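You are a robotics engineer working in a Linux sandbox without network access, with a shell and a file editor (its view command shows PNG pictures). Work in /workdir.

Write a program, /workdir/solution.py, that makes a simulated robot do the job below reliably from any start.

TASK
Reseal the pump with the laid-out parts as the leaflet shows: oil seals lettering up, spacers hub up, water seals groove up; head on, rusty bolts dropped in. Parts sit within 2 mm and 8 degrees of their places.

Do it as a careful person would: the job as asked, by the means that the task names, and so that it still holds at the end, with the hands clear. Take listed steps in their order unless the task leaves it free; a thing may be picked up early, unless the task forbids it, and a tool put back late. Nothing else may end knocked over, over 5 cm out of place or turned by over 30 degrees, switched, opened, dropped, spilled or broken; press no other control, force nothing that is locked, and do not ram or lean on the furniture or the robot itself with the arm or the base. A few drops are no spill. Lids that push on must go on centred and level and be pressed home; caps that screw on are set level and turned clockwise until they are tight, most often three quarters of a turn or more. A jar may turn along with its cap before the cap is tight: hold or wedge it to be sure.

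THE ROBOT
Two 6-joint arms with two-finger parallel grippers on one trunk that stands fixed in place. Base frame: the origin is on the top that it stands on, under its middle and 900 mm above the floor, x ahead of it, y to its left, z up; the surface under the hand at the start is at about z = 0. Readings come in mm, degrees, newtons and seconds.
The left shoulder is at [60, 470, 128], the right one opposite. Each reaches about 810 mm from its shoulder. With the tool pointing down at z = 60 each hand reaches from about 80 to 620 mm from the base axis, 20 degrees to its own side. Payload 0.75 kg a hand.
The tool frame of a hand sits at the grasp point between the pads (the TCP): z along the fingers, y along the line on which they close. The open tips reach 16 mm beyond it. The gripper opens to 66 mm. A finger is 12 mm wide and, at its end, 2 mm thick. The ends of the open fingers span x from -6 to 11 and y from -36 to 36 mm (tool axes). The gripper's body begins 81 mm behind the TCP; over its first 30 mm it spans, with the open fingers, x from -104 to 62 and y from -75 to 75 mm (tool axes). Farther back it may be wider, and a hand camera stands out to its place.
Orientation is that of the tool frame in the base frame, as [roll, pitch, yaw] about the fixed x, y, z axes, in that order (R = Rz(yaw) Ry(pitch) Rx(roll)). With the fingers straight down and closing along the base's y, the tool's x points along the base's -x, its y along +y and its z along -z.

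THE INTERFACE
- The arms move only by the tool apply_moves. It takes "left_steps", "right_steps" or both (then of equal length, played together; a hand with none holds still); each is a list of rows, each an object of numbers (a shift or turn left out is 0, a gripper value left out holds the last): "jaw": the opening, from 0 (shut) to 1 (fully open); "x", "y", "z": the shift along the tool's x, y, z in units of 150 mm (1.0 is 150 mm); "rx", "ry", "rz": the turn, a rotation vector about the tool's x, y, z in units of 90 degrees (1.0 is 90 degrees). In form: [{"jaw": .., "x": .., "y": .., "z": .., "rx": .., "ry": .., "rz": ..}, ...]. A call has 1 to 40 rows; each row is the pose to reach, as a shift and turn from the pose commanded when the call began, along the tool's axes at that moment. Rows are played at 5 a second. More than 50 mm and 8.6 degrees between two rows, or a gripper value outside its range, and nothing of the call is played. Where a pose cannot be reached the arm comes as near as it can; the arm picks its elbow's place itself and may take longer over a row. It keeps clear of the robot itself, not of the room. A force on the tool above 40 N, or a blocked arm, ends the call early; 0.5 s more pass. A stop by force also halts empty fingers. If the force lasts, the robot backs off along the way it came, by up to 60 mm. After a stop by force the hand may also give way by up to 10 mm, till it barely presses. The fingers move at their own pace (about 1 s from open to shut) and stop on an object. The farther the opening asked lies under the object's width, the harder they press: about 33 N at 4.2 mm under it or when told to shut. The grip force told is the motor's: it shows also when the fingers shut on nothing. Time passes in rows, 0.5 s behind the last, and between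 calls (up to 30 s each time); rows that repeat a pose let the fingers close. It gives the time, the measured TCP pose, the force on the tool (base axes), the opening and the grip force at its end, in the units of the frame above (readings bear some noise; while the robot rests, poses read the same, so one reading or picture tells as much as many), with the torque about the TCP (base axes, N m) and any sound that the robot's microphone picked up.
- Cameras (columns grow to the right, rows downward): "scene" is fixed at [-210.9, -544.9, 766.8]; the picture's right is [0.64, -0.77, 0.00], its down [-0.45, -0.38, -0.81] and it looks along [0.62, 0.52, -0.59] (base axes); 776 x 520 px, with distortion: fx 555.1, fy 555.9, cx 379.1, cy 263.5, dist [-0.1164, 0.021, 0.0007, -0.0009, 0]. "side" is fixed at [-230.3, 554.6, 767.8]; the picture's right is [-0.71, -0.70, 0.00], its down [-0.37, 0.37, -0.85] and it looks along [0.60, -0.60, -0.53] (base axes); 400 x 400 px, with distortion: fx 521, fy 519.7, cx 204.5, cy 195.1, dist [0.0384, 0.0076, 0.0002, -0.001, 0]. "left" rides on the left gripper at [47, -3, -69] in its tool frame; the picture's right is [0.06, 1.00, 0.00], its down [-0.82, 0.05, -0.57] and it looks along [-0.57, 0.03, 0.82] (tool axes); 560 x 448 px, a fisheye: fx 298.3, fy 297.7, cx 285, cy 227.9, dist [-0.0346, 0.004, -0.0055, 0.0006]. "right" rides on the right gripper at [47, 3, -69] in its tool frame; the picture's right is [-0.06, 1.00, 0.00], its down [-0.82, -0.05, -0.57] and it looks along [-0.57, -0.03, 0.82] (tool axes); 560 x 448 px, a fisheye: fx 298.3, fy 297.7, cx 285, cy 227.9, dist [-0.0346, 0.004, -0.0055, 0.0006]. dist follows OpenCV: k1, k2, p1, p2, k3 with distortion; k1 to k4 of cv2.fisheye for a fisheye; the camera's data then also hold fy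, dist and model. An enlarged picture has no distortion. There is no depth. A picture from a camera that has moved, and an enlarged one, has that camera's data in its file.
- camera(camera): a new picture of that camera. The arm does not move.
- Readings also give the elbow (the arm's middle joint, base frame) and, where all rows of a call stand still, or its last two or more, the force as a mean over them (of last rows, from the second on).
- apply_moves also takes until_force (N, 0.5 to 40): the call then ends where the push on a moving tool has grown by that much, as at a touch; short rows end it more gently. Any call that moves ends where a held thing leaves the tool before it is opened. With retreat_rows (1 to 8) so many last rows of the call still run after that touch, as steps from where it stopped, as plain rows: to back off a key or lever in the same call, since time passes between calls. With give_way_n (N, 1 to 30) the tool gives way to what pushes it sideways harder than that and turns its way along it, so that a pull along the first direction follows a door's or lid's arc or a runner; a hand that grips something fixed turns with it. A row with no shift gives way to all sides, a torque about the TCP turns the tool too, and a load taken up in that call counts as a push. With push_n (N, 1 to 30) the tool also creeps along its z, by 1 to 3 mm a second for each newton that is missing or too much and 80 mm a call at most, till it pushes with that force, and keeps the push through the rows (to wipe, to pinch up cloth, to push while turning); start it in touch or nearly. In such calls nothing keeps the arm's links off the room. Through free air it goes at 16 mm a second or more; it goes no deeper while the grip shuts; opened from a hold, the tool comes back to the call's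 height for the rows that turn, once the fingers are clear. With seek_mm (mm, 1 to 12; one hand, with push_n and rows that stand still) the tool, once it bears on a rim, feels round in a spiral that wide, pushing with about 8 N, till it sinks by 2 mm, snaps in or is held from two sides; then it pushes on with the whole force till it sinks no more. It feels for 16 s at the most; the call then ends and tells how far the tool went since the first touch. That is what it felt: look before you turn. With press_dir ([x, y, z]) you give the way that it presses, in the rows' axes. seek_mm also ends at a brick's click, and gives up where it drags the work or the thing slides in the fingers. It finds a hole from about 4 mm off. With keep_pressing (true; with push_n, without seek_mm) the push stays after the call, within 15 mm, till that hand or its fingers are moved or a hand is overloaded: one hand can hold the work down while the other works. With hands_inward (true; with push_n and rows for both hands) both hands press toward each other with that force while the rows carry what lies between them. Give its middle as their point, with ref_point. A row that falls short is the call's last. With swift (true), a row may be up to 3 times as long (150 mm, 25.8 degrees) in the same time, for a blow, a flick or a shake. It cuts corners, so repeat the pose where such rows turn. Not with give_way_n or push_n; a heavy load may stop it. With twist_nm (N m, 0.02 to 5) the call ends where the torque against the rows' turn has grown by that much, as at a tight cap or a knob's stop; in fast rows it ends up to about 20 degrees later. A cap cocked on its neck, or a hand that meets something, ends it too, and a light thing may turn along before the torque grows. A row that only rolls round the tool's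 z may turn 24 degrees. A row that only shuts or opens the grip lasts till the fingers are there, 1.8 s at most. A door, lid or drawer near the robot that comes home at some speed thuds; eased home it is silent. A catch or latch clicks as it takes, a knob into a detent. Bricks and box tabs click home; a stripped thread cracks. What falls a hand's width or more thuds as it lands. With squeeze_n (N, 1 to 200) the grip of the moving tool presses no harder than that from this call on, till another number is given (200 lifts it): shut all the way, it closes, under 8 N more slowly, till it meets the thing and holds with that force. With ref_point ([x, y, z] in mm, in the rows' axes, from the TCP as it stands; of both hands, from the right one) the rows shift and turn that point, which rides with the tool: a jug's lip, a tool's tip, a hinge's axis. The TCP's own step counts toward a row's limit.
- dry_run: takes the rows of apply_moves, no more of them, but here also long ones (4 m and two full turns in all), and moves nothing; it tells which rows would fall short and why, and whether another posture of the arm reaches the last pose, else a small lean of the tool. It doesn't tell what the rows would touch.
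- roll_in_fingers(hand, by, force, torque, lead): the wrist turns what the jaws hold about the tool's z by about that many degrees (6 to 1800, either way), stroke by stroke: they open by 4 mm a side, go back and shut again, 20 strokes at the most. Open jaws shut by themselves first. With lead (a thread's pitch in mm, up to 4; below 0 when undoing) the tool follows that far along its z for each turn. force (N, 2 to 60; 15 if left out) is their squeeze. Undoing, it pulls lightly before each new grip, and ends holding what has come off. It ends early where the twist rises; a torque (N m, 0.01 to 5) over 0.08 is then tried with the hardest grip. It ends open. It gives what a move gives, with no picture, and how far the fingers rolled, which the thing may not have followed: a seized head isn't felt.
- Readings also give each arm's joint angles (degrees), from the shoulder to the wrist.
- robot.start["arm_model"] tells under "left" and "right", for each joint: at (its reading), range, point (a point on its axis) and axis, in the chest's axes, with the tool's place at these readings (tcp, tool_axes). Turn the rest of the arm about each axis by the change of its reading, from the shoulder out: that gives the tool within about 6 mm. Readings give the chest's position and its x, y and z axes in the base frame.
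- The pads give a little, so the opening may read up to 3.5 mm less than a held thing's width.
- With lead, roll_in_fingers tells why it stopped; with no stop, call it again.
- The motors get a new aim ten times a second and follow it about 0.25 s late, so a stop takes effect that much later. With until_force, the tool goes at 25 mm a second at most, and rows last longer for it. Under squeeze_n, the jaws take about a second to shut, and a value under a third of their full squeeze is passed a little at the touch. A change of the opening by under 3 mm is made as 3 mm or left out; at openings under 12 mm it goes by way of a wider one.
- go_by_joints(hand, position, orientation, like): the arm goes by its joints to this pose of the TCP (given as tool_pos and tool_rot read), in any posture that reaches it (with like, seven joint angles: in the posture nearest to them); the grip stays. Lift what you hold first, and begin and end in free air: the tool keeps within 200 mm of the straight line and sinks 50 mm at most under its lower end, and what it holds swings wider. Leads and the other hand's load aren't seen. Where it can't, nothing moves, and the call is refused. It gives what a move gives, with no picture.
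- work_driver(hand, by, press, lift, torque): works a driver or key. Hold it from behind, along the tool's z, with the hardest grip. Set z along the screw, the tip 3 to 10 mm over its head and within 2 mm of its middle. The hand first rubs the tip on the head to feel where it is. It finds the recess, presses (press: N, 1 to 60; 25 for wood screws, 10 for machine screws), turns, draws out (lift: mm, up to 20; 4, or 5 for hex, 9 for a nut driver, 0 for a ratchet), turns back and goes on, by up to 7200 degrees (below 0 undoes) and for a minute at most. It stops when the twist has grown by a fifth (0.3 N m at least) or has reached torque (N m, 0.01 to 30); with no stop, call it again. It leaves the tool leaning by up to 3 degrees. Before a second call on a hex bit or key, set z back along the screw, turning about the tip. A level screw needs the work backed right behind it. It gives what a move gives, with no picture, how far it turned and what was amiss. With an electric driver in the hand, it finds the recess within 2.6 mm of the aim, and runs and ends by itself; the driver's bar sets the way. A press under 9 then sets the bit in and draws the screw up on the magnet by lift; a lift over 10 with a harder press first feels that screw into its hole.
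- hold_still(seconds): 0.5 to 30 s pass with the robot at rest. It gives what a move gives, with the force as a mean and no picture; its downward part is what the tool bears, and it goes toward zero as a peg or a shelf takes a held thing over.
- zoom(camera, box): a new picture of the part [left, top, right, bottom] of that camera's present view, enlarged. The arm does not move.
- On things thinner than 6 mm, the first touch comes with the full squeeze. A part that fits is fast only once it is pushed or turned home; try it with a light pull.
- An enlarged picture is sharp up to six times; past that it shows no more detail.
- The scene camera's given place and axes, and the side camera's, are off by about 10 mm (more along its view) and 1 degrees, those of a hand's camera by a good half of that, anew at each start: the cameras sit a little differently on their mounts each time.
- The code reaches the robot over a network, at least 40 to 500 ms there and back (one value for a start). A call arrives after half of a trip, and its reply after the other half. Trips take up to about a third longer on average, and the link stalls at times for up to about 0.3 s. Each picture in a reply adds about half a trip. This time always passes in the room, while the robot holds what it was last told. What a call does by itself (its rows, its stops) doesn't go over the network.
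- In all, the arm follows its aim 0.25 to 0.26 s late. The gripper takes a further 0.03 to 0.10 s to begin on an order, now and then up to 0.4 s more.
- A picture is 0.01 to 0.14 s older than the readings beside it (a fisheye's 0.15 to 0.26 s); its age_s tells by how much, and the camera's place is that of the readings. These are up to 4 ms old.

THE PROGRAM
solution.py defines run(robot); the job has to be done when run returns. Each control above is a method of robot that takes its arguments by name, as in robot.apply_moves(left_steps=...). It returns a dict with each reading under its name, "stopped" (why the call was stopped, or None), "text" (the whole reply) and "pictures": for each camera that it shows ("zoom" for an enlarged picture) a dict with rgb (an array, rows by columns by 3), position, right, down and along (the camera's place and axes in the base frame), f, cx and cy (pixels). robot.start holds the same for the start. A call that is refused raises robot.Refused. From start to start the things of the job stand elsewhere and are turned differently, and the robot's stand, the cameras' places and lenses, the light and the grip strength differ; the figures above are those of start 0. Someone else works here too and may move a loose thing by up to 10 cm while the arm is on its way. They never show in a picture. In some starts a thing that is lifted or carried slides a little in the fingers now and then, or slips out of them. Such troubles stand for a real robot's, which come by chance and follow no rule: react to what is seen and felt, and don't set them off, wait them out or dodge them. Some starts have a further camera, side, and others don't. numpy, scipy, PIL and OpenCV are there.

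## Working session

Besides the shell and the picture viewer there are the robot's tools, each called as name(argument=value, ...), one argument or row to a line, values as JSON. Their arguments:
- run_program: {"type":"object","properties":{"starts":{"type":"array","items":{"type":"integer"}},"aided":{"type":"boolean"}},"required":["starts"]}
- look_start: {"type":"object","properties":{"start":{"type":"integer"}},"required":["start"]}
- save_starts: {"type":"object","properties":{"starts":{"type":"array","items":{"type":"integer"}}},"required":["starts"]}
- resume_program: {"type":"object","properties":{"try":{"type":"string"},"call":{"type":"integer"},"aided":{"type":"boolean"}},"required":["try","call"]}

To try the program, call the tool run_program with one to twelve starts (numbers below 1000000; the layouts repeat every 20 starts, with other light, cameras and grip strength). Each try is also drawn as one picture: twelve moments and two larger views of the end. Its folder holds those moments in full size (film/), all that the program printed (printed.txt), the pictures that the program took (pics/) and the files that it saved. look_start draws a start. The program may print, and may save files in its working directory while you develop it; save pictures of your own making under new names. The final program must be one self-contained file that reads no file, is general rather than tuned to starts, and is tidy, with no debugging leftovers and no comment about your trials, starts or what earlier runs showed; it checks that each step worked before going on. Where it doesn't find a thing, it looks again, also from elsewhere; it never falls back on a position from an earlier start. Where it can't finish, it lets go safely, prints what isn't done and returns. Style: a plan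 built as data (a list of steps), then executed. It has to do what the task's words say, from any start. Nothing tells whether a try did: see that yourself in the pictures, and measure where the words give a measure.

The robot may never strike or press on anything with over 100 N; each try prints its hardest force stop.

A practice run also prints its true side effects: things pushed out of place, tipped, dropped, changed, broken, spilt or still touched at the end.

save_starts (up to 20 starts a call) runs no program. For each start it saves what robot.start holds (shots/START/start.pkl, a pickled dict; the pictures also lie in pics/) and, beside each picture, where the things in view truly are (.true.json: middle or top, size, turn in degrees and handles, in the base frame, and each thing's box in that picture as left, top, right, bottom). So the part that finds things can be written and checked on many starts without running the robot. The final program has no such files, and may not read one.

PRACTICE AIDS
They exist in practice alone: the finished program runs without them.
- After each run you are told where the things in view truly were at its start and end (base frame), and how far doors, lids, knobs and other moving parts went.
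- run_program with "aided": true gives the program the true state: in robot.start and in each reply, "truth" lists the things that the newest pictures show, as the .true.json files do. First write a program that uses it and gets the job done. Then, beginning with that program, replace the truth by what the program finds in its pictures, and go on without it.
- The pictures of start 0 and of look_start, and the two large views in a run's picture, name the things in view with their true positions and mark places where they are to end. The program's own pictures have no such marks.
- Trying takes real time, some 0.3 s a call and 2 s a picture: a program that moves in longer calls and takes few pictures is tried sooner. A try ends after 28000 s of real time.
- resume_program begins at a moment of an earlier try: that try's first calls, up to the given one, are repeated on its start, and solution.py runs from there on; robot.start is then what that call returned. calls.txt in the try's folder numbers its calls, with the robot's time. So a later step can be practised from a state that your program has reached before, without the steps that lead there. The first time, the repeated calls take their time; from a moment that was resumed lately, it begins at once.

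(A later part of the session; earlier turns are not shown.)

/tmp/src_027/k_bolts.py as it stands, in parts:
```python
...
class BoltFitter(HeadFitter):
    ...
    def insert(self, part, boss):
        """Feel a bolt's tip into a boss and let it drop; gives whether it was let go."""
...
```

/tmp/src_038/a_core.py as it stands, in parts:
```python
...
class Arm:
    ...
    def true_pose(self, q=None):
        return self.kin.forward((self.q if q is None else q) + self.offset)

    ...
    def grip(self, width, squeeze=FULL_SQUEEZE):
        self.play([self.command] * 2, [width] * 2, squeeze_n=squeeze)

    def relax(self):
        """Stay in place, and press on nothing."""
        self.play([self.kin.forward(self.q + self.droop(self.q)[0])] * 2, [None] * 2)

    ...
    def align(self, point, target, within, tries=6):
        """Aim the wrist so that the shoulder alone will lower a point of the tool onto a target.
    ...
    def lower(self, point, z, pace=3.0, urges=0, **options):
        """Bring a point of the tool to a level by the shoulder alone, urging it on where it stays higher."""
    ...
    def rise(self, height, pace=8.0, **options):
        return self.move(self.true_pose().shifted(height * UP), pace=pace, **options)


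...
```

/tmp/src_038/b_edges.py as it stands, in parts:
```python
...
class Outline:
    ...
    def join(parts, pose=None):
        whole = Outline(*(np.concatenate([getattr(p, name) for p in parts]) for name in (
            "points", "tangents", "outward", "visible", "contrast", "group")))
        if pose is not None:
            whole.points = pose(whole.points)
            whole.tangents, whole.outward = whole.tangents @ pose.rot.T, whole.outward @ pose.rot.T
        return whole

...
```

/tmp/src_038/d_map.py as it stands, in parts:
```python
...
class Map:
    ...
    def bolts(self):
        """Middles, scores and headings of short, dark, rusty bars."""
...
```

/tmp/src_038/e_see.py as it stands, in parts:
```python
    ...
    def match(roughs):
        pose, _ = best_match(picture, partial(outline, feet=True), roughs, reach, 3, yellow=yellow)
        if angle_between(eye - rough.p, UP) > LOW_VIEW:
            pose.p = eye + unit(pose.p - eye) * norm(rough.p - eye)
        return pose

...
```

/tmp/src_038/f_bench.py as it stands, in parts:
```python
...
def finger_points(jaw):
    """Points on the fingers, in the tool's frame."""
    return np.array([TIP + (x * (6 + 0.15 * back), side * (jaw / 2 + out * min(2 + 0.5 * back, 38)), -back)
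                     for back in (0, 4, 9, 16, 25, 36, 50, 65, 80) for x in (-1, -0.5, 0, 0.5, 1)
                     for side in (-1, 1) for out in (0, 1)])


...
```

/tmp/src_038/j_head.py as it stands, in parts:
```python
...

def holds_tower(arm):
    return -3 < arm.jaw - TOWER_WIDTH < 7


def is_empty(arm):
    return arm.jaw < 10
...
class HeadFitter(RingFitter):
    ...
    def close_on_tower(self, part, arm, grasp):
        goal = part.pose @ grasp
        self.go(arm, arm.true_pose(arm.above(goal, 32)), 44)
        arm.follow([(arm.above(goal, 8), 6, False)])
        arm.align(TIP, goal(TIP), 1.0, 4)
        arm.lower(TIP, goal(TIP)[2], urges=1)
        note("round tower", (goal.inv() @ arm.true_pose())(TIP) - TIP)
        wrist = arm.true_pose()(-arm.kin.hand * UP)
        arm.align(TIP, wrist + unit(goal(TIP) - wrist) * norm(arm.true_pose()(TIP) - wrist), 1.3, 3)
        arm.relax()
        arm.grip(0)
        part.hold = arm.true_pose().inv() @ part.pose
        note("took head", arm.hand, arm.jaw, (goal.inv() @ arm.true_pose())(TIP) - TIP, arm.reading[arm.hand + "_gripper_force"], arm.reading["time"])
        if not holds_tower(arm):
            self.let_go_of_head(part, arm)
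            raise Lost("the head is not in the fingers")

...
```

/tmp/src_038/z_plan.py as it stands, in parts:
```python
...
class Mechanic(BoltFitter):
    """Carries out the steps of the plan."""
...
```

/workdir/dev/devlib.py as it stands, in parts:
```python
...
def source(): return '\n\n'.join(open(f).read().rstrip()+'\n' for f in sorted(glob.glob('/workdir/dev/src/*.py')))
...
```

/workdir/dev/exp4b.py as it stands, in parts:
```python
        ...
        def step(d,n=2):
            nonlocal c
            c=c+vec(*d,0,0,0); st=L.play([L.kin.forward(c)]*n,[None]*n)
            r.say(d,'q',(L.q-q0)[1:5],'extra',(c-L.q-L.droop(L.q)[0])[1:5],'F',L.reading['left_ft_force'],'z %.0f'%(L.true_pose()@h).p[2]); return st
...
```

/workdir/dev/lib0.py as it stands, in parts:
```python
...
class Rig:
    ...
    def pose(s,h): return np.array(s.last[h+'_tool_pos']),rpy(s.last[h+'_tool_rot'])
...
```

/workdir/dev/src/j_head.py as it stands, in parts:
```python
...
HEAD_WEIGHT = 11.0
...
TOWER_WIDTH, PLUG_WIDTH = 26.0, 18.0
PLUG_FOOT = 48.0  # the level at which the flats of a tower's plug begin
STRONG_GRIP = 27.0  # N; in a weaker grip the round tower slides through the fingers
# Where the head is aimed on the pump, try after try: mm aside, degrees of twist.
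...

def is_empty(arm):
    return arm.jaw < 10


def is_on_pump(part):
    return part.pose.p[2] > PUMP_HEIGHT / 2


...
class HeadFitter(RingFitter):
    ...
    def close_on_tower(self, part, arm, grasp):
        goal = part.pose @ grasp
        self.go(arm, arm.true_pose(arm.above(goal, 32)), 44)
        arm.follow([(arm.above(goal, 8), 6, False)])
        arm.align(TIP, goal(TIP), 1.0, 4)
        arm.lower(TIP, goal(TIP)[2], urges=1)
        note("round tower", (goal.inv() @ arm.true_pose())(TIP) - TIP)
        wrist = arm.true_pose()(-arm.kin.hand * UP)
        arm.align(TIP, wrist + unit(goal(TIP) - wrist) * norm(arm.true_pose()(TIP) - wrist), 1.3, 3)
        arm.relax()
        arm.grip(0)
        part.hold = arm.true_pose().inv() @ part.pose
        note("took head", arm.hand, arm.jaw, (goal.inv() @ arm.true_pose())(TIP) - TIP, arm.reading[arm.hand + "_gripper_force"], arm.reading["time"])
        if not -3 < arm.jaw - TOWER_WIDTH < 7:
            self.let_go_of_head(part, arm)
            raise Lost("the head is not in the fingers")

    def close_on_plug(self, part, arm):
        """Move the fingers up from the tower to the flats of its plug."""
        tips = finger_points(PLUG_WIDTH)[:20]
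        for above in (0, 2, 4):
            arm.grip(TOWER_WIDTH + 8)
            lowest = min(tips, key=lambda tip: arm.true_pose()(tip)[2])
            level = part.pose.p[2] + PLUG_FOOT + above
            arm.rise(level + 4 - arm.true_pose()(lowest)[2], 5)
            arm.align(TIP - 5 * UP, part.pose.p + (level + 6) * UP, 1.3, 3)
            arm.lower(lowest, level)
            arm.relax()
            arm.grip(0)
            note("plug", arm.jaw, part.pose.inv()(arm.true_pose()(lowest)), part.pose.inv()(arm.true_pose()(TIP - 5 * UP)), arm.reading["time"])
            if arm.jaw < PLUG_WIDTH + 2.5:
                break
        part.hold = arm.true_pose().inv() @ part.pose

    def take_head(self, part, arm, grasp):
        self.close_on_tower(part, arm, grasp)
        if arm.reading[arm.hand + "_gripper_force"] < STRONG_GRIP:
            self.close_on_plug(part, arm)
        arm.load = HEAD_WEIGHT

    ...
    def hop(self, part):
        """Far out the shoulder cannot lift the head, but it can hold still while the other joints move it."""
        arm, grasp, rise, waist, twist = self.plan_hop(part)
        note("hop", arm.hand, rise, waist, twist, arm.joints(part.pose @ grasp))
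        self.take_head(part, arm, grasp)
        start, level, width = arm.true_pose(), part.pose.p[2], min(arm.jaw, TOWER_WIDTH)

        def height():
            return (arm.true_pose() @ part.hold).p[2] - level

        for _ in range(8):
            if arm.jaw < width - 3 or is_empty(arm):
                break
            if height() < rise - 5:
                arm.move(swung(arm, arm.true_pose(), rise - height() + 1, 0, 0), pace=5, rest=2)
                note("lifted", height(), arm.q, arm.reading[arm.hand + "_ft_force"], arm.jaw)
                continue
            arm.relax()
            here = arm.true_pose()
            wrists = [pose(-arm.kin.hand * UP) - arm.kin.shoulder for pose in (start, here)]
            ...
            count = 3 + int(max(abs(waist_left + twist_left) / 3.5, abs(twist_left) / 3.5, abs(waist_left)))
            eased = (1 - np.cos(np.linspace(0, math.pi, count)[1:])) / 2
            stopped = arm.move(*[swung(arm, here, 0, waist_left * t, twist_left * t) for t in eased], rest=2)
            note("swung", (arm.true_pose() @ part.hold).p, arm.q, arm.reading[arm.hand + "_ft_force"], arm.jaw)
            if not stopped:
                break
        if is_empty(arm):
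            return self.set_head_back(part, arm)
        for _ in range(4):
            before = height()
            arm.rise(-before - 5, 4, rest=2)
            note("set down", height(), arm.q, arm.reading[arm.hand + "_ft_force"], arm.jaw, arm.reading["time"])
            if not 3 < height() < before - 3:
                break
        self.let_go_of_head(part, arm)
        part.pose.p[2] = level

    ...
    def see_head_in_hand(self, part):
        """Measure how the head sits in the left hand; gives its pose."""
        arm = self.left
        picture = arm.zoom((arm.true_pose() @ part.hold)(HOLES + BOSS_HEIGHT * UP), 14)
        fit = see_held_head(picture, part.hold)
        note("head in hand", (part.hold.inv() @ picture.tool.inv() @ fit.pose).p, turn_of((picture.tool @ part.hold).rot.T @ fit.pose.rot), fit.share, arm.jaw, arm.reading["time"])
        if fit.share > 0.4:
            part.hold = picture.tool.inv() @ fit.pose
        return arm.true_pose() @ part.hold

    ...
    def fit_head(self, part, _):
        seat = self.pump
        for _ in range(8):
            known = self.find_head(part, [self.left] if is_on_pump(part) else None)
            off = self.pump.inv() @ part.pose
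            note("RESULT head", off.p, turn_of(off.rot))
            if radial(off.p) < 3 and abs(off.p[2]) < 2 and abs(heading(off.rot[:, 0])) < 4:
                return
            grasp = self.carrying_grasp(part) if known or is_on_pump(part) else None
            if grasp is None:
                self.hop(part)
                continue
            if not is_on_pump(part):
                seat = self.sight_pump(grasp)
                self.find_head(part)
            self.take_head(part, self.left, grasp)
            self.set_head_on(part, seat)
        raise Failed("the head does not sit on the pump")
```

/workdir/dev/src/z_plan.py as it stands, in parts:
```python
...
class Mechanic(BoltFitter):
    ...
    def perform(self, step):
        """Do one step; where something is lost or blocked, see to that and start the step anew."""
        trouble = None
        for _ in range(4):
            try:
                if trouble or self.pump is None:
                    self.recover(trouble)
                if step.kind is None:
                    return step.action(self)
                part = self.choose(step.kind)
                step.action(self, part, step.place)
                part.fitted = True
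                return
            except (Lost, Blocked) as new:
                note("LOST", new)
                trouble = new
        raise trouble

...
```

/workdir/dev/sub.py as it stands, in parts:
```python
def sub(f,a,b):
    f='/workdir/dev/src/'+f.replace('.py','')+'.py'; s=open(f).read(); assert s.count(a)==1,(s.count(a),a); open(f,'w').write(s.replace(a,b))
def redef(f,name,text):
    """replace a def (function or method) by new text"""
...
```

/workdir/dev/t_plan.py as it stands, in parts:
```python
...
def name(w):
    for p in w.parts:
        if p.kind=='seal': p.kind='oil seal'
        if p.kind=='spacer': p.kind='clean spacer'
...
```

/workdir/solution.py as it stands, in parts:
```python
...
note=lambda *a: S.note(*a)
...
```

```bash
cd /workdir; for s in 61 50; do echo == $s; grep -v "inspect\|^\[.*\] pump\|spacers\|stock" runs/039_start$s/out.txt | cut -c1-170; done
```

```text
== 61
[64] head [565.49  68.     1.5 ] [ 0.99 -0.5   1.54] 131.65 0.95 17.58 [1.00 1.00 0.00 0.00 0.00 0.96 0.91]
[64] RESULT head [ 171.33 -134.98  -82.13] [ -0.21   0.23 132.04]
[64] hop right 26 36 -130 [ 49.97  56.27  48.87 -27.08  23.64  23.01]
[71] round tower [ 3.39 -0.9   1.15]
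[75] took head right 26.60 [-2.62  1.79  0.55] 25.70 181.80
[82] plug 22.80 [14.15  1.67 43.97] [ 4.42  2.12 53.3 ] 192.00
[89] plug 18.30 [12.55 -0.05 49.14] [ 2.99  0.44 58.65] 202.20
[90] lifted 32.92 [ 50.26  54.76  42.3  -22.75  30.21  16.84] [-20.70 -27.50 -9.90] 17.80
[93] swung [195.33 -43.48  33.68] [ 85.88  54.62  43.14 -36.   125.06 118.63] [1.60 27.60 -12.70] 17.80
[95] STOPPED stopped in row 2 (right hand): the force on the tool passed its limit at 40 N (the readings are from after the stop); the commanded pose is now the measured 
[97] swung [190.11 -47.2   24.84] [ 86.02  54.76  44.65 -34.39 124.68 120.28] [0.80 -7.00 -14.40] 17.80
[99] STOPPED stopped in row 4 (right hand): the force on the tool passed its limit at 40 N (the readings are from after the stop); the commanded pose is now the measured 
[101] swung [179.17 -51.29  14.47] [ 86.61  54.69  46.74 -31.87 124.19 123.3 ] [0.50 9.10 -13.50] 17.80
[103] lifted 14.53 [ 86.57  54.74  46.66 -31.65 125.06 123.71] [-0.30 2.80 -14.80] 17.80
[105] lifted 14.65 [ 86.58  54.64  46.89 -31.82 124.95 124.09] [0.70 20.70 -14.30] 17.80
[106] STOPPED stopped in row 3 (right hand): the force on the tool passed its limit at 40 N (the readings are from after the stop); the commanded pose is now the measured
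[108] lifted 10.45 [ 86.6   54.64  47.51 -30.98 124.4  124.8 ] [0.30 10.40 -14.00] 17.80
[110] lifted 12.76 [ 86.57  54.57  47.35 -30.97 125.03 125.31] [0.60 24.30 -13.10] 17.80
[111] set down 3.16 [ 86.72  54.83  48.66 -30.16 123.72 127.59] [-0.90 6.90 5.10] 17.80 236.40
[112] set down 2.37 [ 86.87  54.8   48.98 -30.17 123.63 128.65] [-2.10 7.80 4.60] 17.80 238.20
[116] NO CLEAR WAY right [175.35 -57.52  88.13] [167.55 -53.32 121.6 ]
[118] head [173.57 -53.59   0.87] [-1.24  2.72 -0.62] 33.18 0.98 42.00 [1.00 1.00 1.00 1.00 1.00 0.96 0.99]
[118] RESULT head [-219.74 -259.27  -82.53] [-0.05 -0.1  33.57]
[118] hop right 26 0 150 [ 80.69  29.74  83.41 -10.61  80.74 138.63]
[122] round tower [ 1.93  1.35 -1.23]
[125] took head right 25.30 [ 0.53 -0.17  0.67] 25.80 265.20
[130] plug 17.80 [10.43  4.2  49.82] [-0.53  0.24 56.61] 272.90
[131] lifted 26.79 [ 80.79  28.71  76.21 -10.17  89.12 137.16] [-1.90 -14.40 -13.40] 17.80
[134] swung [133.85  77.99  30.61] [ 80.75  28.52  76.03   6.83  55.99 -16.58] [-2.30 -5.40 -14.60] 17.80
[135] set down 0.33 [ 80.73  30.23  79.22   7.34  50.19 -17.31] [0.80 1.70 0.60] 17.80 292.30
[140] head [135.59  80.49   1.41] [ 1.59 -0.67  0.54] -177.15 0.97 42.00 [1.00 1.00 1.00 1.00 1.00 0.93 1.00]
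[140] RESULT head [-258.65 -125.45  -82.26] [  -0.14   -0.24 -176.75]
[143] seat [-0.98 -0.07 -0.14] [ 0.   -0.    0.11] 0.96 [0.79 1.00 1.00 1.00 1.00]
[145] head [134.41  79.02  -0.36] [-1.18 -1.47 -1.77] -176.98 0.97 31.80 [1.00 1.00 1.00 1.00 1.00 0.95 0.96]
[149] round tower [ 0.91  0.35 -0.37]
[151] took head left 25.30 [ 1.6   0.88 -0.62] 25.90 336.40
[158] plug 17.80 [10.16 -5.8  49.15] [-0.74 -0.13 54.71] 347.00
[161] head in hand [-0.92  0.82  0.05] [-0.12 -0.08  0.12] 0.69 17.80 358.60
[161] over pump 0 0 [-1.91  3.58 44.07] [ 0.3  -0.44  0.31] [0.40 -0.30 -4.70]
[164] aligned [ 0.65  0.06 27.63] 364.40
[165] came to [-0.66  0.97  5.13] 367.40
[167] head in hand [-0.11 -0.55 -0.03] [-0.64  0.35 -0.07] 0.72 17.80 369.70
[167] over pump 0 0 [-1.64  0.73  0.11] [ 0.17  0.76 -0.08] [-6.80 5.80 -4.50]
[169] head in hand [ 0.08 -0.55 -0.17] [-0.62  0.14 -0.24] 0.68 17.80 376.00
[169] RUBBED [ 1.66  2.36 -0.35] [ 0.12  0.38 -0.53] 17.80
[171] head in hand [ 0.41 -0.07 -0.07] [-0.22 -0.1  -0.2 ] 0.70 17.80 382.20
[171] RUBBED [ 0.09  3.02 -0.23] [-0.11  0.94 -0.61] 17.80
[176] head [394.38 207.47  82.93] [ 0.35  0.6  -0.28] -1.09 0.96 44.10 [1.00 1.00 1.00 1.00 1.00 0.93 0.92]
[176] RESULT head [-0.73  3.47 -0.98] [-0.05 -0.05 -0.7 ]
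[181] round tower [-0.01  1.12 -0.72]
[183] took head left 25.30 [0.45 0.75 0.8 ] 26.10 407.60
[191] plug 17.80 [-6.1  -2.19 48.32] [ 4.8  -7.68 54.08] 419.70
[193] head in hand [-0.76 -0.49 -6.8 ] [ 0.89  0.08 -1.49] 0.36 17.80 421.10
[193] over pump 0 0 [-1.19  5.44  2.99] [-0.32 -0.51 -0.45] [2.10 -3.70 -20.10]
[194] came to [3.37 1.63 2.13] 427.80
[196] head in hand [ 0.61 -0.18  4.07] [0.64 0.33 0.2 ] 0.38 17.80 429.80
[196] over pump 0 0 [ 3.68  0.29 -0.11] [-1.26  0.29  0.1 ] [-12.90 8.90 -6.90]
[198] head in hand [ 1.49 -0.12 -1.47] [-2.5  -0.02  0.92] 0.38 17.80 435.80
[198] RUBBED [1.36 1.1  0.06] [-0.22  0.69  0.07] 17.80
[200] head in hand [ -1.24   0.18 -12.83] [ 0.6  -0.06 -1.01] 0.36 17.80 442.10
[200] RUBBED [1.31 0.59 0.28] [-0.39  0.99  0.05] 17.80
[205] head [401.27 203.12  83.22] [ 5.6  -1.74 -0.68] -0.45 0.96 23.72 [1.00 1.00 1.00 1.00 0.62 0.97 1.00]
[205] RESULT head [ 6.18 -0.84 -0.69] [-0.07  0.04 -0.05]
[210] round tower [-0.87  0.88  0.45]
[212] took head left 25.30 [-2.2   0.93  0.6 ] 26.00 463.50
[214] TIME CAP
== 50
[64] head [523.31 -82.88   1.07] [ 0.81 -1.38  0.81] 87.47 0.94 44.36 [1.00 1.00 1.00 1.00 1.00 1.00 0.77]
[64] RESULT head [ 136.56 -242.92  -81.51] [-0.05  0.09 87.54]
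[64] hop right 26 40 -110 [ 44.37  47.43  51.8  -14.51  67.38  48.19]
[72] round tower [ 0.17 -0.43  0.61]
[74] took head right 25.50 [-0.05  0.4  -0.05] 26.90 181.10
[80] plug 17.70 [-10.47   4.24  48.36] [ 0.52  0.18 55.05] 189.60
[81] lifted 30.86 [ 44.28  47.    43.58 -13.2   75.32  45.93] [-20.70 -21.10 -14.00] 17.70
[83] STOPPED stopped in row 11 (right hand): the held thing left the tool; the commanded pose is now the measured one
[85] swung [490.19 -46.77  59.31] [ 50.12  45.52  41.6  -16.75  79.91  61.29] [3.40 4.50 -5.60] 0.00
[90] head [515.73 -64.26  -1.61] [-7.58 18.63 -2.68] -99.42 0.31 12.16 [0.24 0.00 0.17 0.00 0.15 0.15 0.81]
[93] head [526.03 -69.93  -0.04] [ 2.73 12.96 -1.11] -87.63 0.22 14.32 [0.27 0.00 0.47 0.00 0.22 0.20 0.23]
[93] LOST the head is not where it stood
[138] head [498.28 -62.47   1.18] [-0.22 -0.97  0.93] 80.35 0.98 35.25 [1.00 1.00 1.00 1.00 0.88 0.96 1.00]
[138] RESULT head [ 111.5  -222.53  -81.39] [-0.03  0.1  80.41]
[138] hop right 26 36 -100 [ 48.18  48.59  49.6  -16.47  71.36  58.93]
[144] round tower [-0.51 -0.3   0.41]
[146] took head right 25.50 [-0.53  0.5  -2.01] 26.80 352.00
[151] plug 25.20 [-10.37   5.79  43.82] [ 0.61  1.61 50.46] 358.70
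[157] plug 18.00 [-10.29   4.76  50.78] [ 0.68  0.62 57.45] 366.80
[158] lifted 28.55 [ 48.    48.09  41.41 -14.96  79.29  56.6 ] [-17.20 -19.80 -13.80] 17.70
[160] STOPPED stopped in row 28 (right hand): the force on the tool passed its limit at 40 N (the readings are from after the stop); the commanded pose is now the measure
[162] swung [224.05  16.62  17.08] [ 76.32  49.09  42.21 -12.68 102.46 132.5 ] [-1.20 -3.90 -16.10] 17.70
[163] lifted 29.66 [ 76.41  48.95  39.81 -12.93 104.66 131.98] [-2.30 -7.60 -16.60] 17.70
[165] swung [134.79  22.9   29.27] [ 84.    49.11  39.9   -6.78 108.65 153.61] [2.70 30.00 -9.20] 17.70
[166] set down -0.84 [ 84.05  49.15  45.29  -6.42 103.   154.44] [2.30 17.50 4.80] 17.70 386.80
[171] head [134.66  25.7    0.09] [ 0.9   2.24 -1.1 ] 15.60 0.98 38.00 [1.00 1.00 1.00 1.00 1.00 0.98 0.96]
[171] RESULT head [-252.22 -134.78  -82.38] [ 0.07 -0.04 15.67]
[174] seat [-0.27 -0.16  0.22] [ 0.   -0.   -0.04] 1.00 [1.00 1.00 1.00 1.00 1.00]
[176] head [135.04  25.58   0.9 ] [ 0.38 -0.13  0.81] 15.59 0.98 46.22 [1.00 1.00 1.00 1.00 1.00 0.96 1.00]
[180] round tower [ 0.67  0.48 -0.15]
[182] took head left 25.50 [-0.18  0.01  0.04] 27.20 424.30
[187] plug 17.70 [11.13  6.29 49.2 ] [ 0.13  0.76 54.7 ] 430.90
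[189] head in hand [ 0.03 -0.47 -0.25] [-0.19 -0.03 -0.17] 0.69 17.70 437.50
[189] over pump 0 0 [ 2.05  0.81 44.25] [-0.49 -0.26  0.03] [-14.50 12.90 -17.60]
[193] aligned [ 1.28  0.28 27.38] 444.30
[194] came to [-0.83  0.27  3.81] 447.00
[196] head in hand [ 0.43 -0.63  0.01] [-0.66 -0.29 -0.15] 0.72 17.70 449.10
[196] over pump 0 0 [-0.7  -0.56  0.36] [-0.04  0.21 -0.32] [-11.00 9.40 -6.30]
[198] head in hand [-0.37 -0.29 -0.1 ] [-0.34  0.38 -0.25] 0.71 17.70 455.10
[198] RUBBED [ 0.22 -0.07  0.12] [-0.05  0.23 -0.65] 17.70
[200] head in hand [ 0.21 -0.03 -0.  ] [-0.05 -0.09 -0.  ] 0.72 17.70 461.00
[200] RUBBED [-0.33  0.46  0.17] [-0.07  0.44 -0.72] 17.70
[205] head [386.61 160.64  82.6 ] [-0.    0.09 -0.06] -0.84 0.98 37.86 [1.00 1.00 1.00 1.00 1.00 0.98 0.95]
[205] RESULT head [-0.4   0.45  0.05] [-0.    0.01 -0.78]
```

```bash
cd /workdir; for r in 036_start56 037_start56 038_start56 036_start35; do echo == $r; awk '/STEP head/||/RESULT head/{f=1} f' runs/$r/out.txt | grep "hop\|took head\|lifted\|swung\|set down\|STOPPED\|RESULT head\|LOST\|FAILED" | cut -c1-150 | head -14; done; for s in 35 62 41 34 67 42 59 64; do echo == $s; grep "hop\|took head\|plug\|lifted\|swung\|set down\|STOPPED" runs/039_start$s/out.txt | cut -c1-130; done
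```

```text
== 036_start56
[450] RESULT head [ 175.83 -250.68  -81.66] [  -0.03   -0.16 -100.37]
[450] hop right 38 44 -90 [ 43.64  56.71  36.14 -14.05  64.96  55.14]
[455] took head right 27.50 [ 0.38 -1.08  2.26] 22.40 856.20
[456] lifted 31.05 [ 43.5   56.81  30.28 -12.98  70.88  52.25] [-13.80 -12.60 -15.80] 25.20
[457] STOPPED stopped in row 4 (right hand): the force on the tool passed its limit at 40 N (the readings are from after the stop); the commanded pose
[459] lifted 17.81 [ 43.49  57.33  31.25 -12.23  71.07  52.11] [10.40 10.00 -12.70] 25.20
[460] lifted 42.21 [ 43.47  57.83  25.67 -11.56  75.52  50.6 ] [-16.20 -16.20 -11.90] 25.20
[463] swung [144.88  65.42  59.17] [ 87.58  56.59  24.8  -21.34 112.16 134.08] [-0.30 -23.90 -14.80] 25.20
[464] STOPPED stopped in row 3 (right hand): the force on the tool passed its limit at 40 N (the readings are from after the stop); the commanded pose
[466] set down 38.55 [ 87.79  57.22  27.72 -20.44 110.54 134.78] [1.10 8.00 -15.40] 25.20 878.50
[467] STOPPED stopped in row 3 (right hand): the force on the tool passed its limit at 40 N (the readings are from after the stop); the commanded pose
[469] set down 29.58 [ 87.77  57.67  28.56 -19.65 110.29 134.8 ] [0.00 3.90 -11.10] 25.20 881.60
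[470] STOPPED stopped in row 3 (right hand): the force on the tool passed its limit at 40 N (the readings are from after the stop); the commanded pose
[472] set down 17.53 [ 87.78  57.86  30.49 -18.8  109.22 135.02] [0.80 -3.00 -14.70] 25.20 884.50
== 037_start56
== 038_start56
== 036_start35
[375] RESULT head [ 144.98 -199.42  -82.29] [-0.34 -0.04 86.1 ]
[375] hop left 26 -28 100 [ 56.02  49.08  63.75 -62.2   46.18  86.45]
[386] took head left 26.00 [0.71 1.07 0.87] 23.90 725.60
[387] lifted 31.22 [ 56.03  49.35  57.32 -57.95  49.61  78.92] [-13.00 21.60 -8.90] 25.30
[389] swung [183.11  79.19  37.57] [ 83.99  49.64  56.44 -27.69 123.01 145.06] [1.80 -13.70 -14.50] 25.30
[390] set down 1.68 [ 84.03  52.29  57.84 -26.55 119.01 148.31] [-1.00 -0.80 1.60] 25.30 739.10
[395] RESULT head [-207.5  -132.41  -83.93] [ -0.02   0.06 158.82]
[408] took head left 25.50 [1.72 0.53 1.02] 23.30 776.90
[413] STOPPED stopped in row 4 (left hand): the held thing left the tool; the commanded pose is now the measured one
[421] RESULT head [-1.02  0.4  -0.38] [ 0.03  0.07 -0.29]
[594] took head left 25.30 [ 0.56  0.71 -0.52] 23.90 1168.30
== 35
[64] hop left 26 -28 100 [ 55.93  48.56  64.55 -62.24  45.7   86.44]
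[70] took head left 25.50 [ 0.8  -0.03 -0.23] 23.30 169.80
[77] plug 17.80 [-11.44  -2.48  48.46] [-0.49 -2.01 56.33] 179.20
[78] lifted 31.49 [ 55.82  47.28  57.55 -56.67  49.43  77.32] [-15.70 24.00 -9.60] 17.80
[80] swung [185.84  80.75  33.88] [ 83.78  47.62  57.15 -28.95 123.39 144.24] [0.90 -7.50 -15.10] 17.80
[81] set down -0.94 [ 83.82  49.95  59.05 -27.77 119.28 146.87] [0.30 -2.40 -1.10] 17.80 192.50
[98] took head left 25.30 [-1.06  1.39 -0.15] 24.20 229.30
[104] plug 25.30 [ 9.66 -5.34 47.1 ] [-1.3   0.32 52.57] 236.70
[110] plug 17.80 [ 9.26 -4.72 49.65] [-1.72  1.01 55.01] 244.00
== 62
[63] hop left 26 -32 140 [ 50.25  47.61  62.27 -31.92  28.29  40.71]
[70] took head left 25.30 [-0.86  0.85  0.46] 19.80 189.90
[76] plug 17.90 [11.24 -0.68 47.75] [ 0.29 -1.13 55.62] 199.60
[77] lifted 32.60 [ 50.19  46.59  54.97 -26.31  34.74  34.57] [-16.90 21.60 -10.10] 17.90
[80] swung [178.25  75.49  40.4 ] [ 82.22  46.59  54.41 -22.07 124.23 156.07] [0.70 -0.50 -13.70] 17.90
[81] set down -1.86 [ 82.24  48.72  57.9  -21.02 118.86 158.78] [0.30 -1.40 -0.50] 17.90 217.90
[99] took head left 25.30 [ 0.62  0.18 -0.11] 19.40 261.30
[104] plug 18.00 [10.41 -7.03 48.83] [-0.56 -1.31 54.21] 269.80
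== 41
[64] hop right 26 36 -130 [ 49.98  56.43  48.84 -27.17  23.46  23.1 ]
[73] took head right 27.90 [-0.07  0.47  1.33] 19.60 165.50
[78] plug 18.40 [10.35 -0.35 49.37] [ 0.34  0.28 58.39] 171.80
[79] lifted 32.31 [ 50.    55.15  41.19 -19.66  31.69  16.96] [-21.80 -27.50 -10.50] 18.10
[82] swung [190.8  -40.85  25.56] [ 85.91  55.33  42.78 -33.63 124.84 123.65] [1.80 13.00 -15.50] 18.10
[84] swung [186.44 -42.94  23.22] [ 86.18  55.21  43.55 -32.79 124.96 124.85] [2.20 19.30 -16.40] 18.10
[85] set down 1.78 [ 86.25  56.19  45.3  -31.21 122.56 128.08] [-0.80 6.00 3.20] 18.10 189.40
[90] hop right 26 4 90 [ 82.05  35.97  74.3  -15.09  89.07 138.18]
[98] took head right 25.50 [ 0.57 -0.45  1.57] 20.30 212.20
[103] plug 17.90 [10.46  3.96 48.59] [-0.49  0.7  55.76] 218.50
[104] lifted 27.14 [ 82.08  34.82  67.59 -14.98  96.73 135.83] [-2.70 -18.40 -13.90] 17.90
[106] swung [163.61 104.25  31.87] [ 86.04  34.7   67.44 -19.04  59.94  52.25] [0.50 4.80 -12.80] 17.90
[107] set down 0.74 [ 86.28  36.3   70.61 -20.57  54.49  54.35] [-1.00 5.50 1.00] 17.90 232.20
[124] took head left 25.50 [ 0.77 -0.78 -0.05] 20.30 271.80
[129] plug 18.10 [ 9.61  6.06 49.18] [-1.51  0.7  54.63] 278.00
== 34
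[64] hop left 26 -44 120 [ 37.88  33.67  78.84 -25.76  50.43  55.64]
[70] took head left 25.40 [ 0.03  0.52 -0.1 ] 21.00 178.60
[75] plug 17.90 [-11.65  -4.47  47.73] [-0.62 -1.17 54.76] 186.10
[76] lifted 28.13 [ 37.9   32.61  71.8  -23.57  58.16  51.87] [-12.50 9.50 -13.40] 17.90
[79] swung [150.37  67.71  31.53] [ 81.93  32.7   71.53 -10.51 101.51 163.8 ] [2.40 -12.50 -12.00] 17.90
[80] set down -0.74 [ 82.01  34.68  74.1  -10.4   96.93 164.53] [-0.20 -1.20 -0.10] 17.90 203.50
[94] took head left 25.40 [0.99 0.27 0.45] 21.10 233.80
[100] plug 17.90 [-10.84   6.42  48.79] [ 0.23  0.86 54.12] 242.50
== 67
[71] hop left 38 -36 -80 [  27.98   50.35   60.96   59.43   56.75 -105.99]
[78] took head left 28.30 [-0.45  0.04  0.22] 20.80 191.30
[84] plug 25.70 [ 8.65  1.23 44.93] [-1.13  0.69 54.21] 199.10
[89] plug 18.00 [ 8.52  0.06 52.03] [-1.21 -0.36 61.37] 204.90
[90] lifted 42.63 [ 28.01  48.47  51.43  53.87  62.21 -95.55] [-21.10 10.50 -10.00] 18.00
[92] swung [165.54  54.7   35.19] [  63.92   49.47   50.98   31.99  121.85 -150.08] [12.80 -27.00 -15.30] 18.00
[93] STOPPED stopped in row 13 (left hand): the held thing left the tool; the commanded pose is now the measured one
[95] set down 11.77 [  63.1    50.95   53.65   31.35  118.46 -154.03] [3.00 -5.90 -6.40] 0.00 222.70
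[96] set down 5.15 [  63.15   51.04   54.82   31.52  117.05 -155.47] [2.30 -4.50 5.30] 0.00 224.70
[97] set down 5.15 [  63.1    50.99   55.07   31.89  116.88 -156.18] [3.00 -4.00 5.60] 0.00 226.30
[111] took head left 25.40 [-1.5  -0.37 -0.66] 20.70 254.50
[116] plug 18.00 [10.37  3.45 49.71] [-0.6  -2.13 55.22] 260.90
== 42
[67] hop left 26 -32 140 [ 50.28  47.64  62.26 -32.11  28.39  41.25]
[76] took head left 27.80 [1.71 0.11 3.04] 21.90 200.20
[81] plug 17.90 [-10.82  -0.59  49.52] [ 0.17 -1.13 57.31] 208.00
[82] lifted 28.96 [ 50.11  46.59  54.9  -25.38  35.65  33.18] [-15.10 20.30 -11.90] 17.90
[85] swung [177.42  74.33  35.33] [ 81.98  46.71  54.58 -21.29 123.4  155.98] [2.00 -8.70 -14.70] 17.90
[86] set down -1.84 [ 82.17  48.91  56.8  -20.43 119.14 158.1 ] [0.30 -1.80 -4.00] 17.90 225.70
[102] took head left 25.30 [0.95 0.44 0.44] 22.50 264.70
[107] plug 17.90 [10.63 -7.33 48.44] [-0.33 -1.63 53.85] 273.10
== 59
[65] hop left 26 -36 120 [ 44.05  43.78  63.08 -27.76  51.68  52.76]
[72] took head left 25.60 [-1.96  0.06  1.37] 32.80 174.50
[80] plug 17.60 [10.5   4.22 49.59] [-0.44  1.84 57.11] 186.00
[81] lifted 25.28 [ 44.04  42.46  57.16 -25.83  57.98  49.77] [-15.60 14.70 -13.80] 17.60
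[83] swung [173.58  54.69  36.23] [ 80.19  41.76  57.44 -13.24 114.41 158.9 ] [-1.30 9.40 -14.20] 17.60
[84] set down -1.74 [ 80.25  43.03  61.41 -12.87 108.96 160.27] [0.10 -4.60 -0.30] 17.60 201.20
[99] took head left 25.40 [ 0.31  0.18 -0.56] 32.50 235.70
[104] plug 17.60 [10.47 -5.96 48.16] [-0.5 -0.3 53.6] 242.20
== 64
[65] hop left 26 -24 110 [ 55.67  41.2   70.53 -42.24  50.92  80.84]
[71] took head left 25.30 [-0.22  0.42 -0.39] 30.70 192.00
[79] plug 17.60 [10.48  2.07 49.2 ] [-0.56  0.64 56.82] 204.30
[80] lifted 29.03 [ 55.79  40.09  63.16 -38.41  57.57  74.7 ] [-13.50 20.50 -11.80] 17.60
[82] swung [158.83  82.48  30.24] [ 79.97  40.06  62.92  -9.3  115.39 167.47] [1.40 -4.40 -13.60] 17.60
[83] set down 1.77 [ 79.96  41.86  65.43  -8.82 110.86 167.81] [2.20 -9.90 5.40] 17.60 219.10
[97] took head left 25.30 [-0.57  0.47 -0.51] 31.30 253.60
[102] plug 17.60 [10.51 -5.41 48.57] [-0.46  0.19 54.07] 260.90
```

```bash
cd /workdir; python - <<'E'
import sys; sys.path.insert(0,'dev')
from sub import *
sub('j_head','STRONG_GRIP = 27.0','STRONG_GRIP = 30.0')
redef('j_head','close_on_plug','''
    def close_on_plug(self, part, arm):
        """Move the fingers up from the tower to the flats of its plug."""
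        for level in part.pose.p[2] + PLUG_FOOT + vec(0, 2, 4):
            arm.grip(TOWER_WIDTH + 8)
            lowest = min(finger_points(PLUG_WIDTH), key=lambda point: arm.true_pose()(point)[2])
            arm.rise(level + 4 - arm.true_pose()(lowest)[2], 5)
            arm.align(TIP - 5 * UP, np.r_[part.pose.p[:2], level + 6], 1.3, 3)
            arm.lower(lowest, level)
            arm.relax()
            arm.grip(0)
            note("plug", arm.jaw, part.pose.inv()(arm.true_pose()(lowest)), part.pose.inv()(arm.true_pose()(TIP - 5 * UP)), arm.reading["time"])
            if arm.jaw < PLUG_WIDTH + 2.5:
                break
        part.hold = arm.true_pose().inv() @ part.pose
''')
redef('j_head','take_head','')
sub('j_head','''        self.take_head(part, arm, grasp)
        start, level, width = arm.true_pose(), part.pose.p[2], min(arm.jaw, TOWER_WIDTH)
''','''        self.close_on_tower(part, arm, grasp)
        start, level, arm.load = arm.true_pose(), part.pose.p[2], HEAD_WEIGHT
''')
sub('j_head','if arm.jaw < width - 3 or is_empty(arm):','if not holds_tower(arm):')
sub('j_head','if not -3 < arm.jaw - TOWER_WIDTH < 7:','if not holds_tower(arm):')
sub('j_head','''def is_empty(arm):''','''def holds_tower(arm):
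    return -3 < arm.jaw - TOWER_WIDTH < 7


def is_empty(arm):''')
sub('j_head','''        for _ in range(4):
            before = height()''','''        for _ in range(8):
            before = height()''')
sub('j_head','''            self.take_head(part, self.left, grasp)
''','''            self.close_on_tower(part, self.left, grasp)
            if self.left.reading["left_gripper_force"] < STRONG_GRIP:
                self.close_on_plug(part, self.left)
''')
sub('j_head','''        arm = self.left
        if is_on_pump(part):
            arm.rise(2''','''        arm = self.left
        arm.load = HEAD_WEIGHT
        if is_on_pump(part):
            arm.rise(2''')
sub('z_plan','''                note("LOST", new)
''','''                note("LOST", new)
                print("%s: %s." % (step.name, new))
''')
E
sed -n '/def close_on_tower/,/def hop/p' dev/src/j_head.py
cat > dev/build.py <<'E'
import sys, re, ast, glob
sys.path.insert(0,'/workdir/dev')
from devlib import source
HEAD='''"""Reseal a three-plunger pump: oil seals, spacers, water seals, the head and its five bolts.

The hand cameras survey the bench and calibrate the arms. Each part is then measured in the fingers
together with its place, fitted by the left hand, and looked at before the next step of PLAN begins.
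Lengths are in mm and angles in degrees.
"""

'''
LOG='''

import pickle, time, traceback
class TimeUp(BaseException): pass
class Proxy:
    def __init__(s,robot):
        s._r=robot; s.start=robot.start; s.Refused=robot.Refused; s._f=open('log.pkl','wb'); s.n=0; s._dump(('start',{},robot.start)); s.out=open('out.txt','w'); s.t0=time.time()
    def _dump(s,e):
        n,k,r=e; r=dict(r)
        if r.get('pictures'): r['pictures']={c:dict(p,rgb=cv2.imencode('.png',p['rgb'],[cv2.IMWRITE_PNG_COMPRESSION,1])[1]) for c,p in r['pictures'].items()}
        pickle.dump((n,k,r),s._f); s._f.flush()
    def say(s,*a): print('[%d]'%s.n,*a,file=s.out,flush=True)
    def __getattr__(s,name):
        def f(**k):
            if time.time()>s.t0+CAP*60: raise TimeUp()
            t=time.time(); r=getattr(s._r,name)(**k); s.n+=1; s._dump((name,k,dict(r,real=time.time()-t)))
            if r.get('stopped'): s.say('STOPPED',r['stopped'])
            return r
        return f
def fmt(a):
    if isinstance(a,(float,np.floating)): return '%.2f'%a
    if isinstance(a,(list,tuple)): return '['+' '.join(map(fmt,a))+']'
    return str(a)
plain_run,plain_perform=run,Mechanic.perform
def run(robot):
    global note
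    np.set_printoptions(suppress=True,linewidth=200,precision=2)
    r=Proxy(robot); note=lambda *a: r.say(*map(fmt,a))
    def perform(w,step):
        note('=== STEP',step.name,'t %.0f real %.0f'%(w.left.reading['time'],time.time()-r.t0))
        try: plain_perform(w,step)
        except Exception: note('FAILED',traceback.format_exc()); raise
        finally:
            if step is PLAN[0]: pickle.dump(dict({a.hand:(a.offset,a.mount.p,a.mount.rot,a.given_mount.p,a.given_mount.rot,a.given_bias) for a in w.arms},X=None),open('cal.pkl','wb'))
    Mechanic.perform=perform
    try: plain_run(r)
    except TimeUp: print('TIME CAP')
    print('calls',r.n,'real %.0f'%(time.time()-r.t0))
'''
src=source()
if sys.argv[1]=='log': out=HEAD+src+LOG+'CAP=%s\n'%sys.argv[2]
else:
    out=HEAD+'\n'.join(l for l in src.split('\n') if not re.match(r'\s*(if [^:]*: )?note\(',l))
    assert not re.search(r'(?<![.\w])(?<!def )note\(',out)
ast.parse(out); open(sys.argv[3] if len(sys.argv)>3 else '/workdir/solution.py','w').write(out); print(len(out.split('\n')),'lines')
E
cat > dev/lint.py <<'E'
import ast,sys,builtins,re
src=open(sys.argv[1]).read(); T=ast.parse(src)
loads={}
for n in ast.walk(T):
    if isinstance(n,ast.Name) and isinstance(n.ctx,ast.Load): loads[n.id]=loads.get(n.id,0)+1
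    if isinstance(n,ast.Attribute) and isinstance(n.ctx,ast.Load): loads[n.attr]=loads.get(n.attr,0)+1
defined=set(dir(builtins))
for n in ast.walk(T):
    if isinstance(n,(ast.FunctionDef,ast.ClassDef)):
        defined.add(n.name)
        if n.name not in loads and not n.name.startswith('__') and n.name!='run': print('unused def',n.name,n.lineno)
    if isinstance(n,ast.arg): defined.add(n.arg)
    if isinstance(n,ast.ExceptHandler) and n.name: defined.add(n.name)
    if isinstance(n,ast.alias):
        nm=(n.asname or n.name); defined.add(nm)
        if nm not in loads: print('unused import',nm)
    if isinstance(n,ast.Name) and isinstance(n.ctx,ast.Store): defined.add(n.id)
    if isinstance(n,ast.Attribute) and isinstance(n.ctx,ast.Store) and n.attr not in loads: print('unused attr',n.attr,n.lineno)
for n in T.body:
    if isinstance(n,ast.Assign):
        for m in ast.walk(n):
            if isinstance(m,ast.Name) and isinstance(m.ctx,ast.Store) and m.id not in loads: print('unused const',m.id)
for n in ast.walk(T):
    if isinstance(n,ast.Name) and isinstance(n.ctx,ast.Load) and n.id not in defined: print('UNDEFINED',n.id,n.lineno)
    if isinstance(n,ast.FunctionDef):
        L={m.id for m in ast.walk(n) if isinstance(m,ast.Name) and isinstance(m.ctx,ast.Load)}
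        S={m.id for m in ast.walk(n) if isinstance(m,ast.Name) and isinstance(m.ctx,ast.Store)}|{a.arg for a in n.args.args}
        u=S-L-{'_','self'}
        if u: print('unused local',n.name,n.lineno,u)
for k,l in enumerate(src.split('\n'),1):
    if len(l)>124: print('long',k,len(l))
print('triple blank' if '\n\n\n\n' in src else '')
E
python dev/build.py tidy x /tmp/tidy.py; python dev/lint.py /tmp/tidy.py
```

```text
    def close_on_tower(self, part, arm, grasp):
        goal = part.pose @ grasp
        self.go(arm, arm.true_pose(arm.above(goal, 32)), 44)
        arm.follow([(arm.above(goal, 8), 6, False)])
        arm.align(TIP, goal(TIP), 1.0, 4)
        arm.lower(TIP, goal(TIP)[2], urges=1)
        note("round tower", (goal.inv() @ arm.true_pose())(TIP) - TIP)
        wrist = arm.true_pose()(-arm.kin.hand * UP)
        arm.align(TIP, wrist + unit(goal(TIP) - wrist) * norm(arm.true_pose()(TIP) - wrist), 1.3, 3)
        arm.relax()
        arm.grip(0)
        part.hold = arm.true_pose().inv() @ part.pose
        note("took head", arm.hand, arm.jaw, (goal.inv() @ arm.true_pose())(TIP) - TIP, arm.reading[arm.hand + "_gripper_force"], arm.reading["time"])
        if not holds_tower(arm):
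            self.let_go_of_head(part, arm)
            raise Lost("the head is not in the fingers")

    def close_on_plug(self, part, arm):
        """Move the fingers up from the tower to the flats of its plug."""
        for level in part.pose.p[2] + PLUG_FOOT + vec(0, 2, 4):
            arm.grip(TOWER_WIDTH + 8)
            lowest = min(finger_points(PLUG_WIDTH), key=lambda point: arm.true_pose()(point)[2])
            arm.rise(level + 4 - arm.true_pose()(lowest)[2], 5)
            arm.align(TIP - 5 * UP, np.r_[part.pose.p[:2], level + 6], 1.3, 3)
            arm.lower(lowest, level)
            arm.relax()
            arm.grip(0)
            note("plug", arm.jaw, part.pose.inv()(arm.true_pose()(lowest)), part.pose.inv()(arm.true_pose()(TIP - 5 * UP)), arm.reading["time"])
            if arm.jaw < PLUG_WIDTH + 2.5:
                break
        part.hold = arm.true_pose().inv() @ part.pose

    def set_head_back(self, part, arm):
        """Set the head down where it was taken, if it is still in the fingers."""
        if not is_empty(arm):
            there = part.pose @ part.hold.inv()
            if radial(there.p - arm.true_pose().p) > 15:
                self.go(arm, there.shifted(45 * UP), load=part.hold(PLATE - 20 * UP), pace=18)
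            arm.move(there.shifted(4 * UP), pace=3, rest=2)
        pose = part.pose
        self.let_go_of_head(part, arm)
        part.pose = pose

    def let_go_of_head(self, part, arm):
        arm.load = 0.0
        arm.relax()
        pose = arm.true_pose() @ part.hold
        part.pose, part.hold = Pose(pose.p, rot_z(heading(pose.rot[:, 0]))), None
        arm.grip(44)
        arm.rise(36)

    def hop(self, part):
2636 lines
unused attr deviation 825
unused const WAIST
unused const _
unused local boss_outline 982 {'picture'}
unused local pump_outline 1008 {'picture'}
unused local droop 378 {'wrist'}
long 1388 129
```

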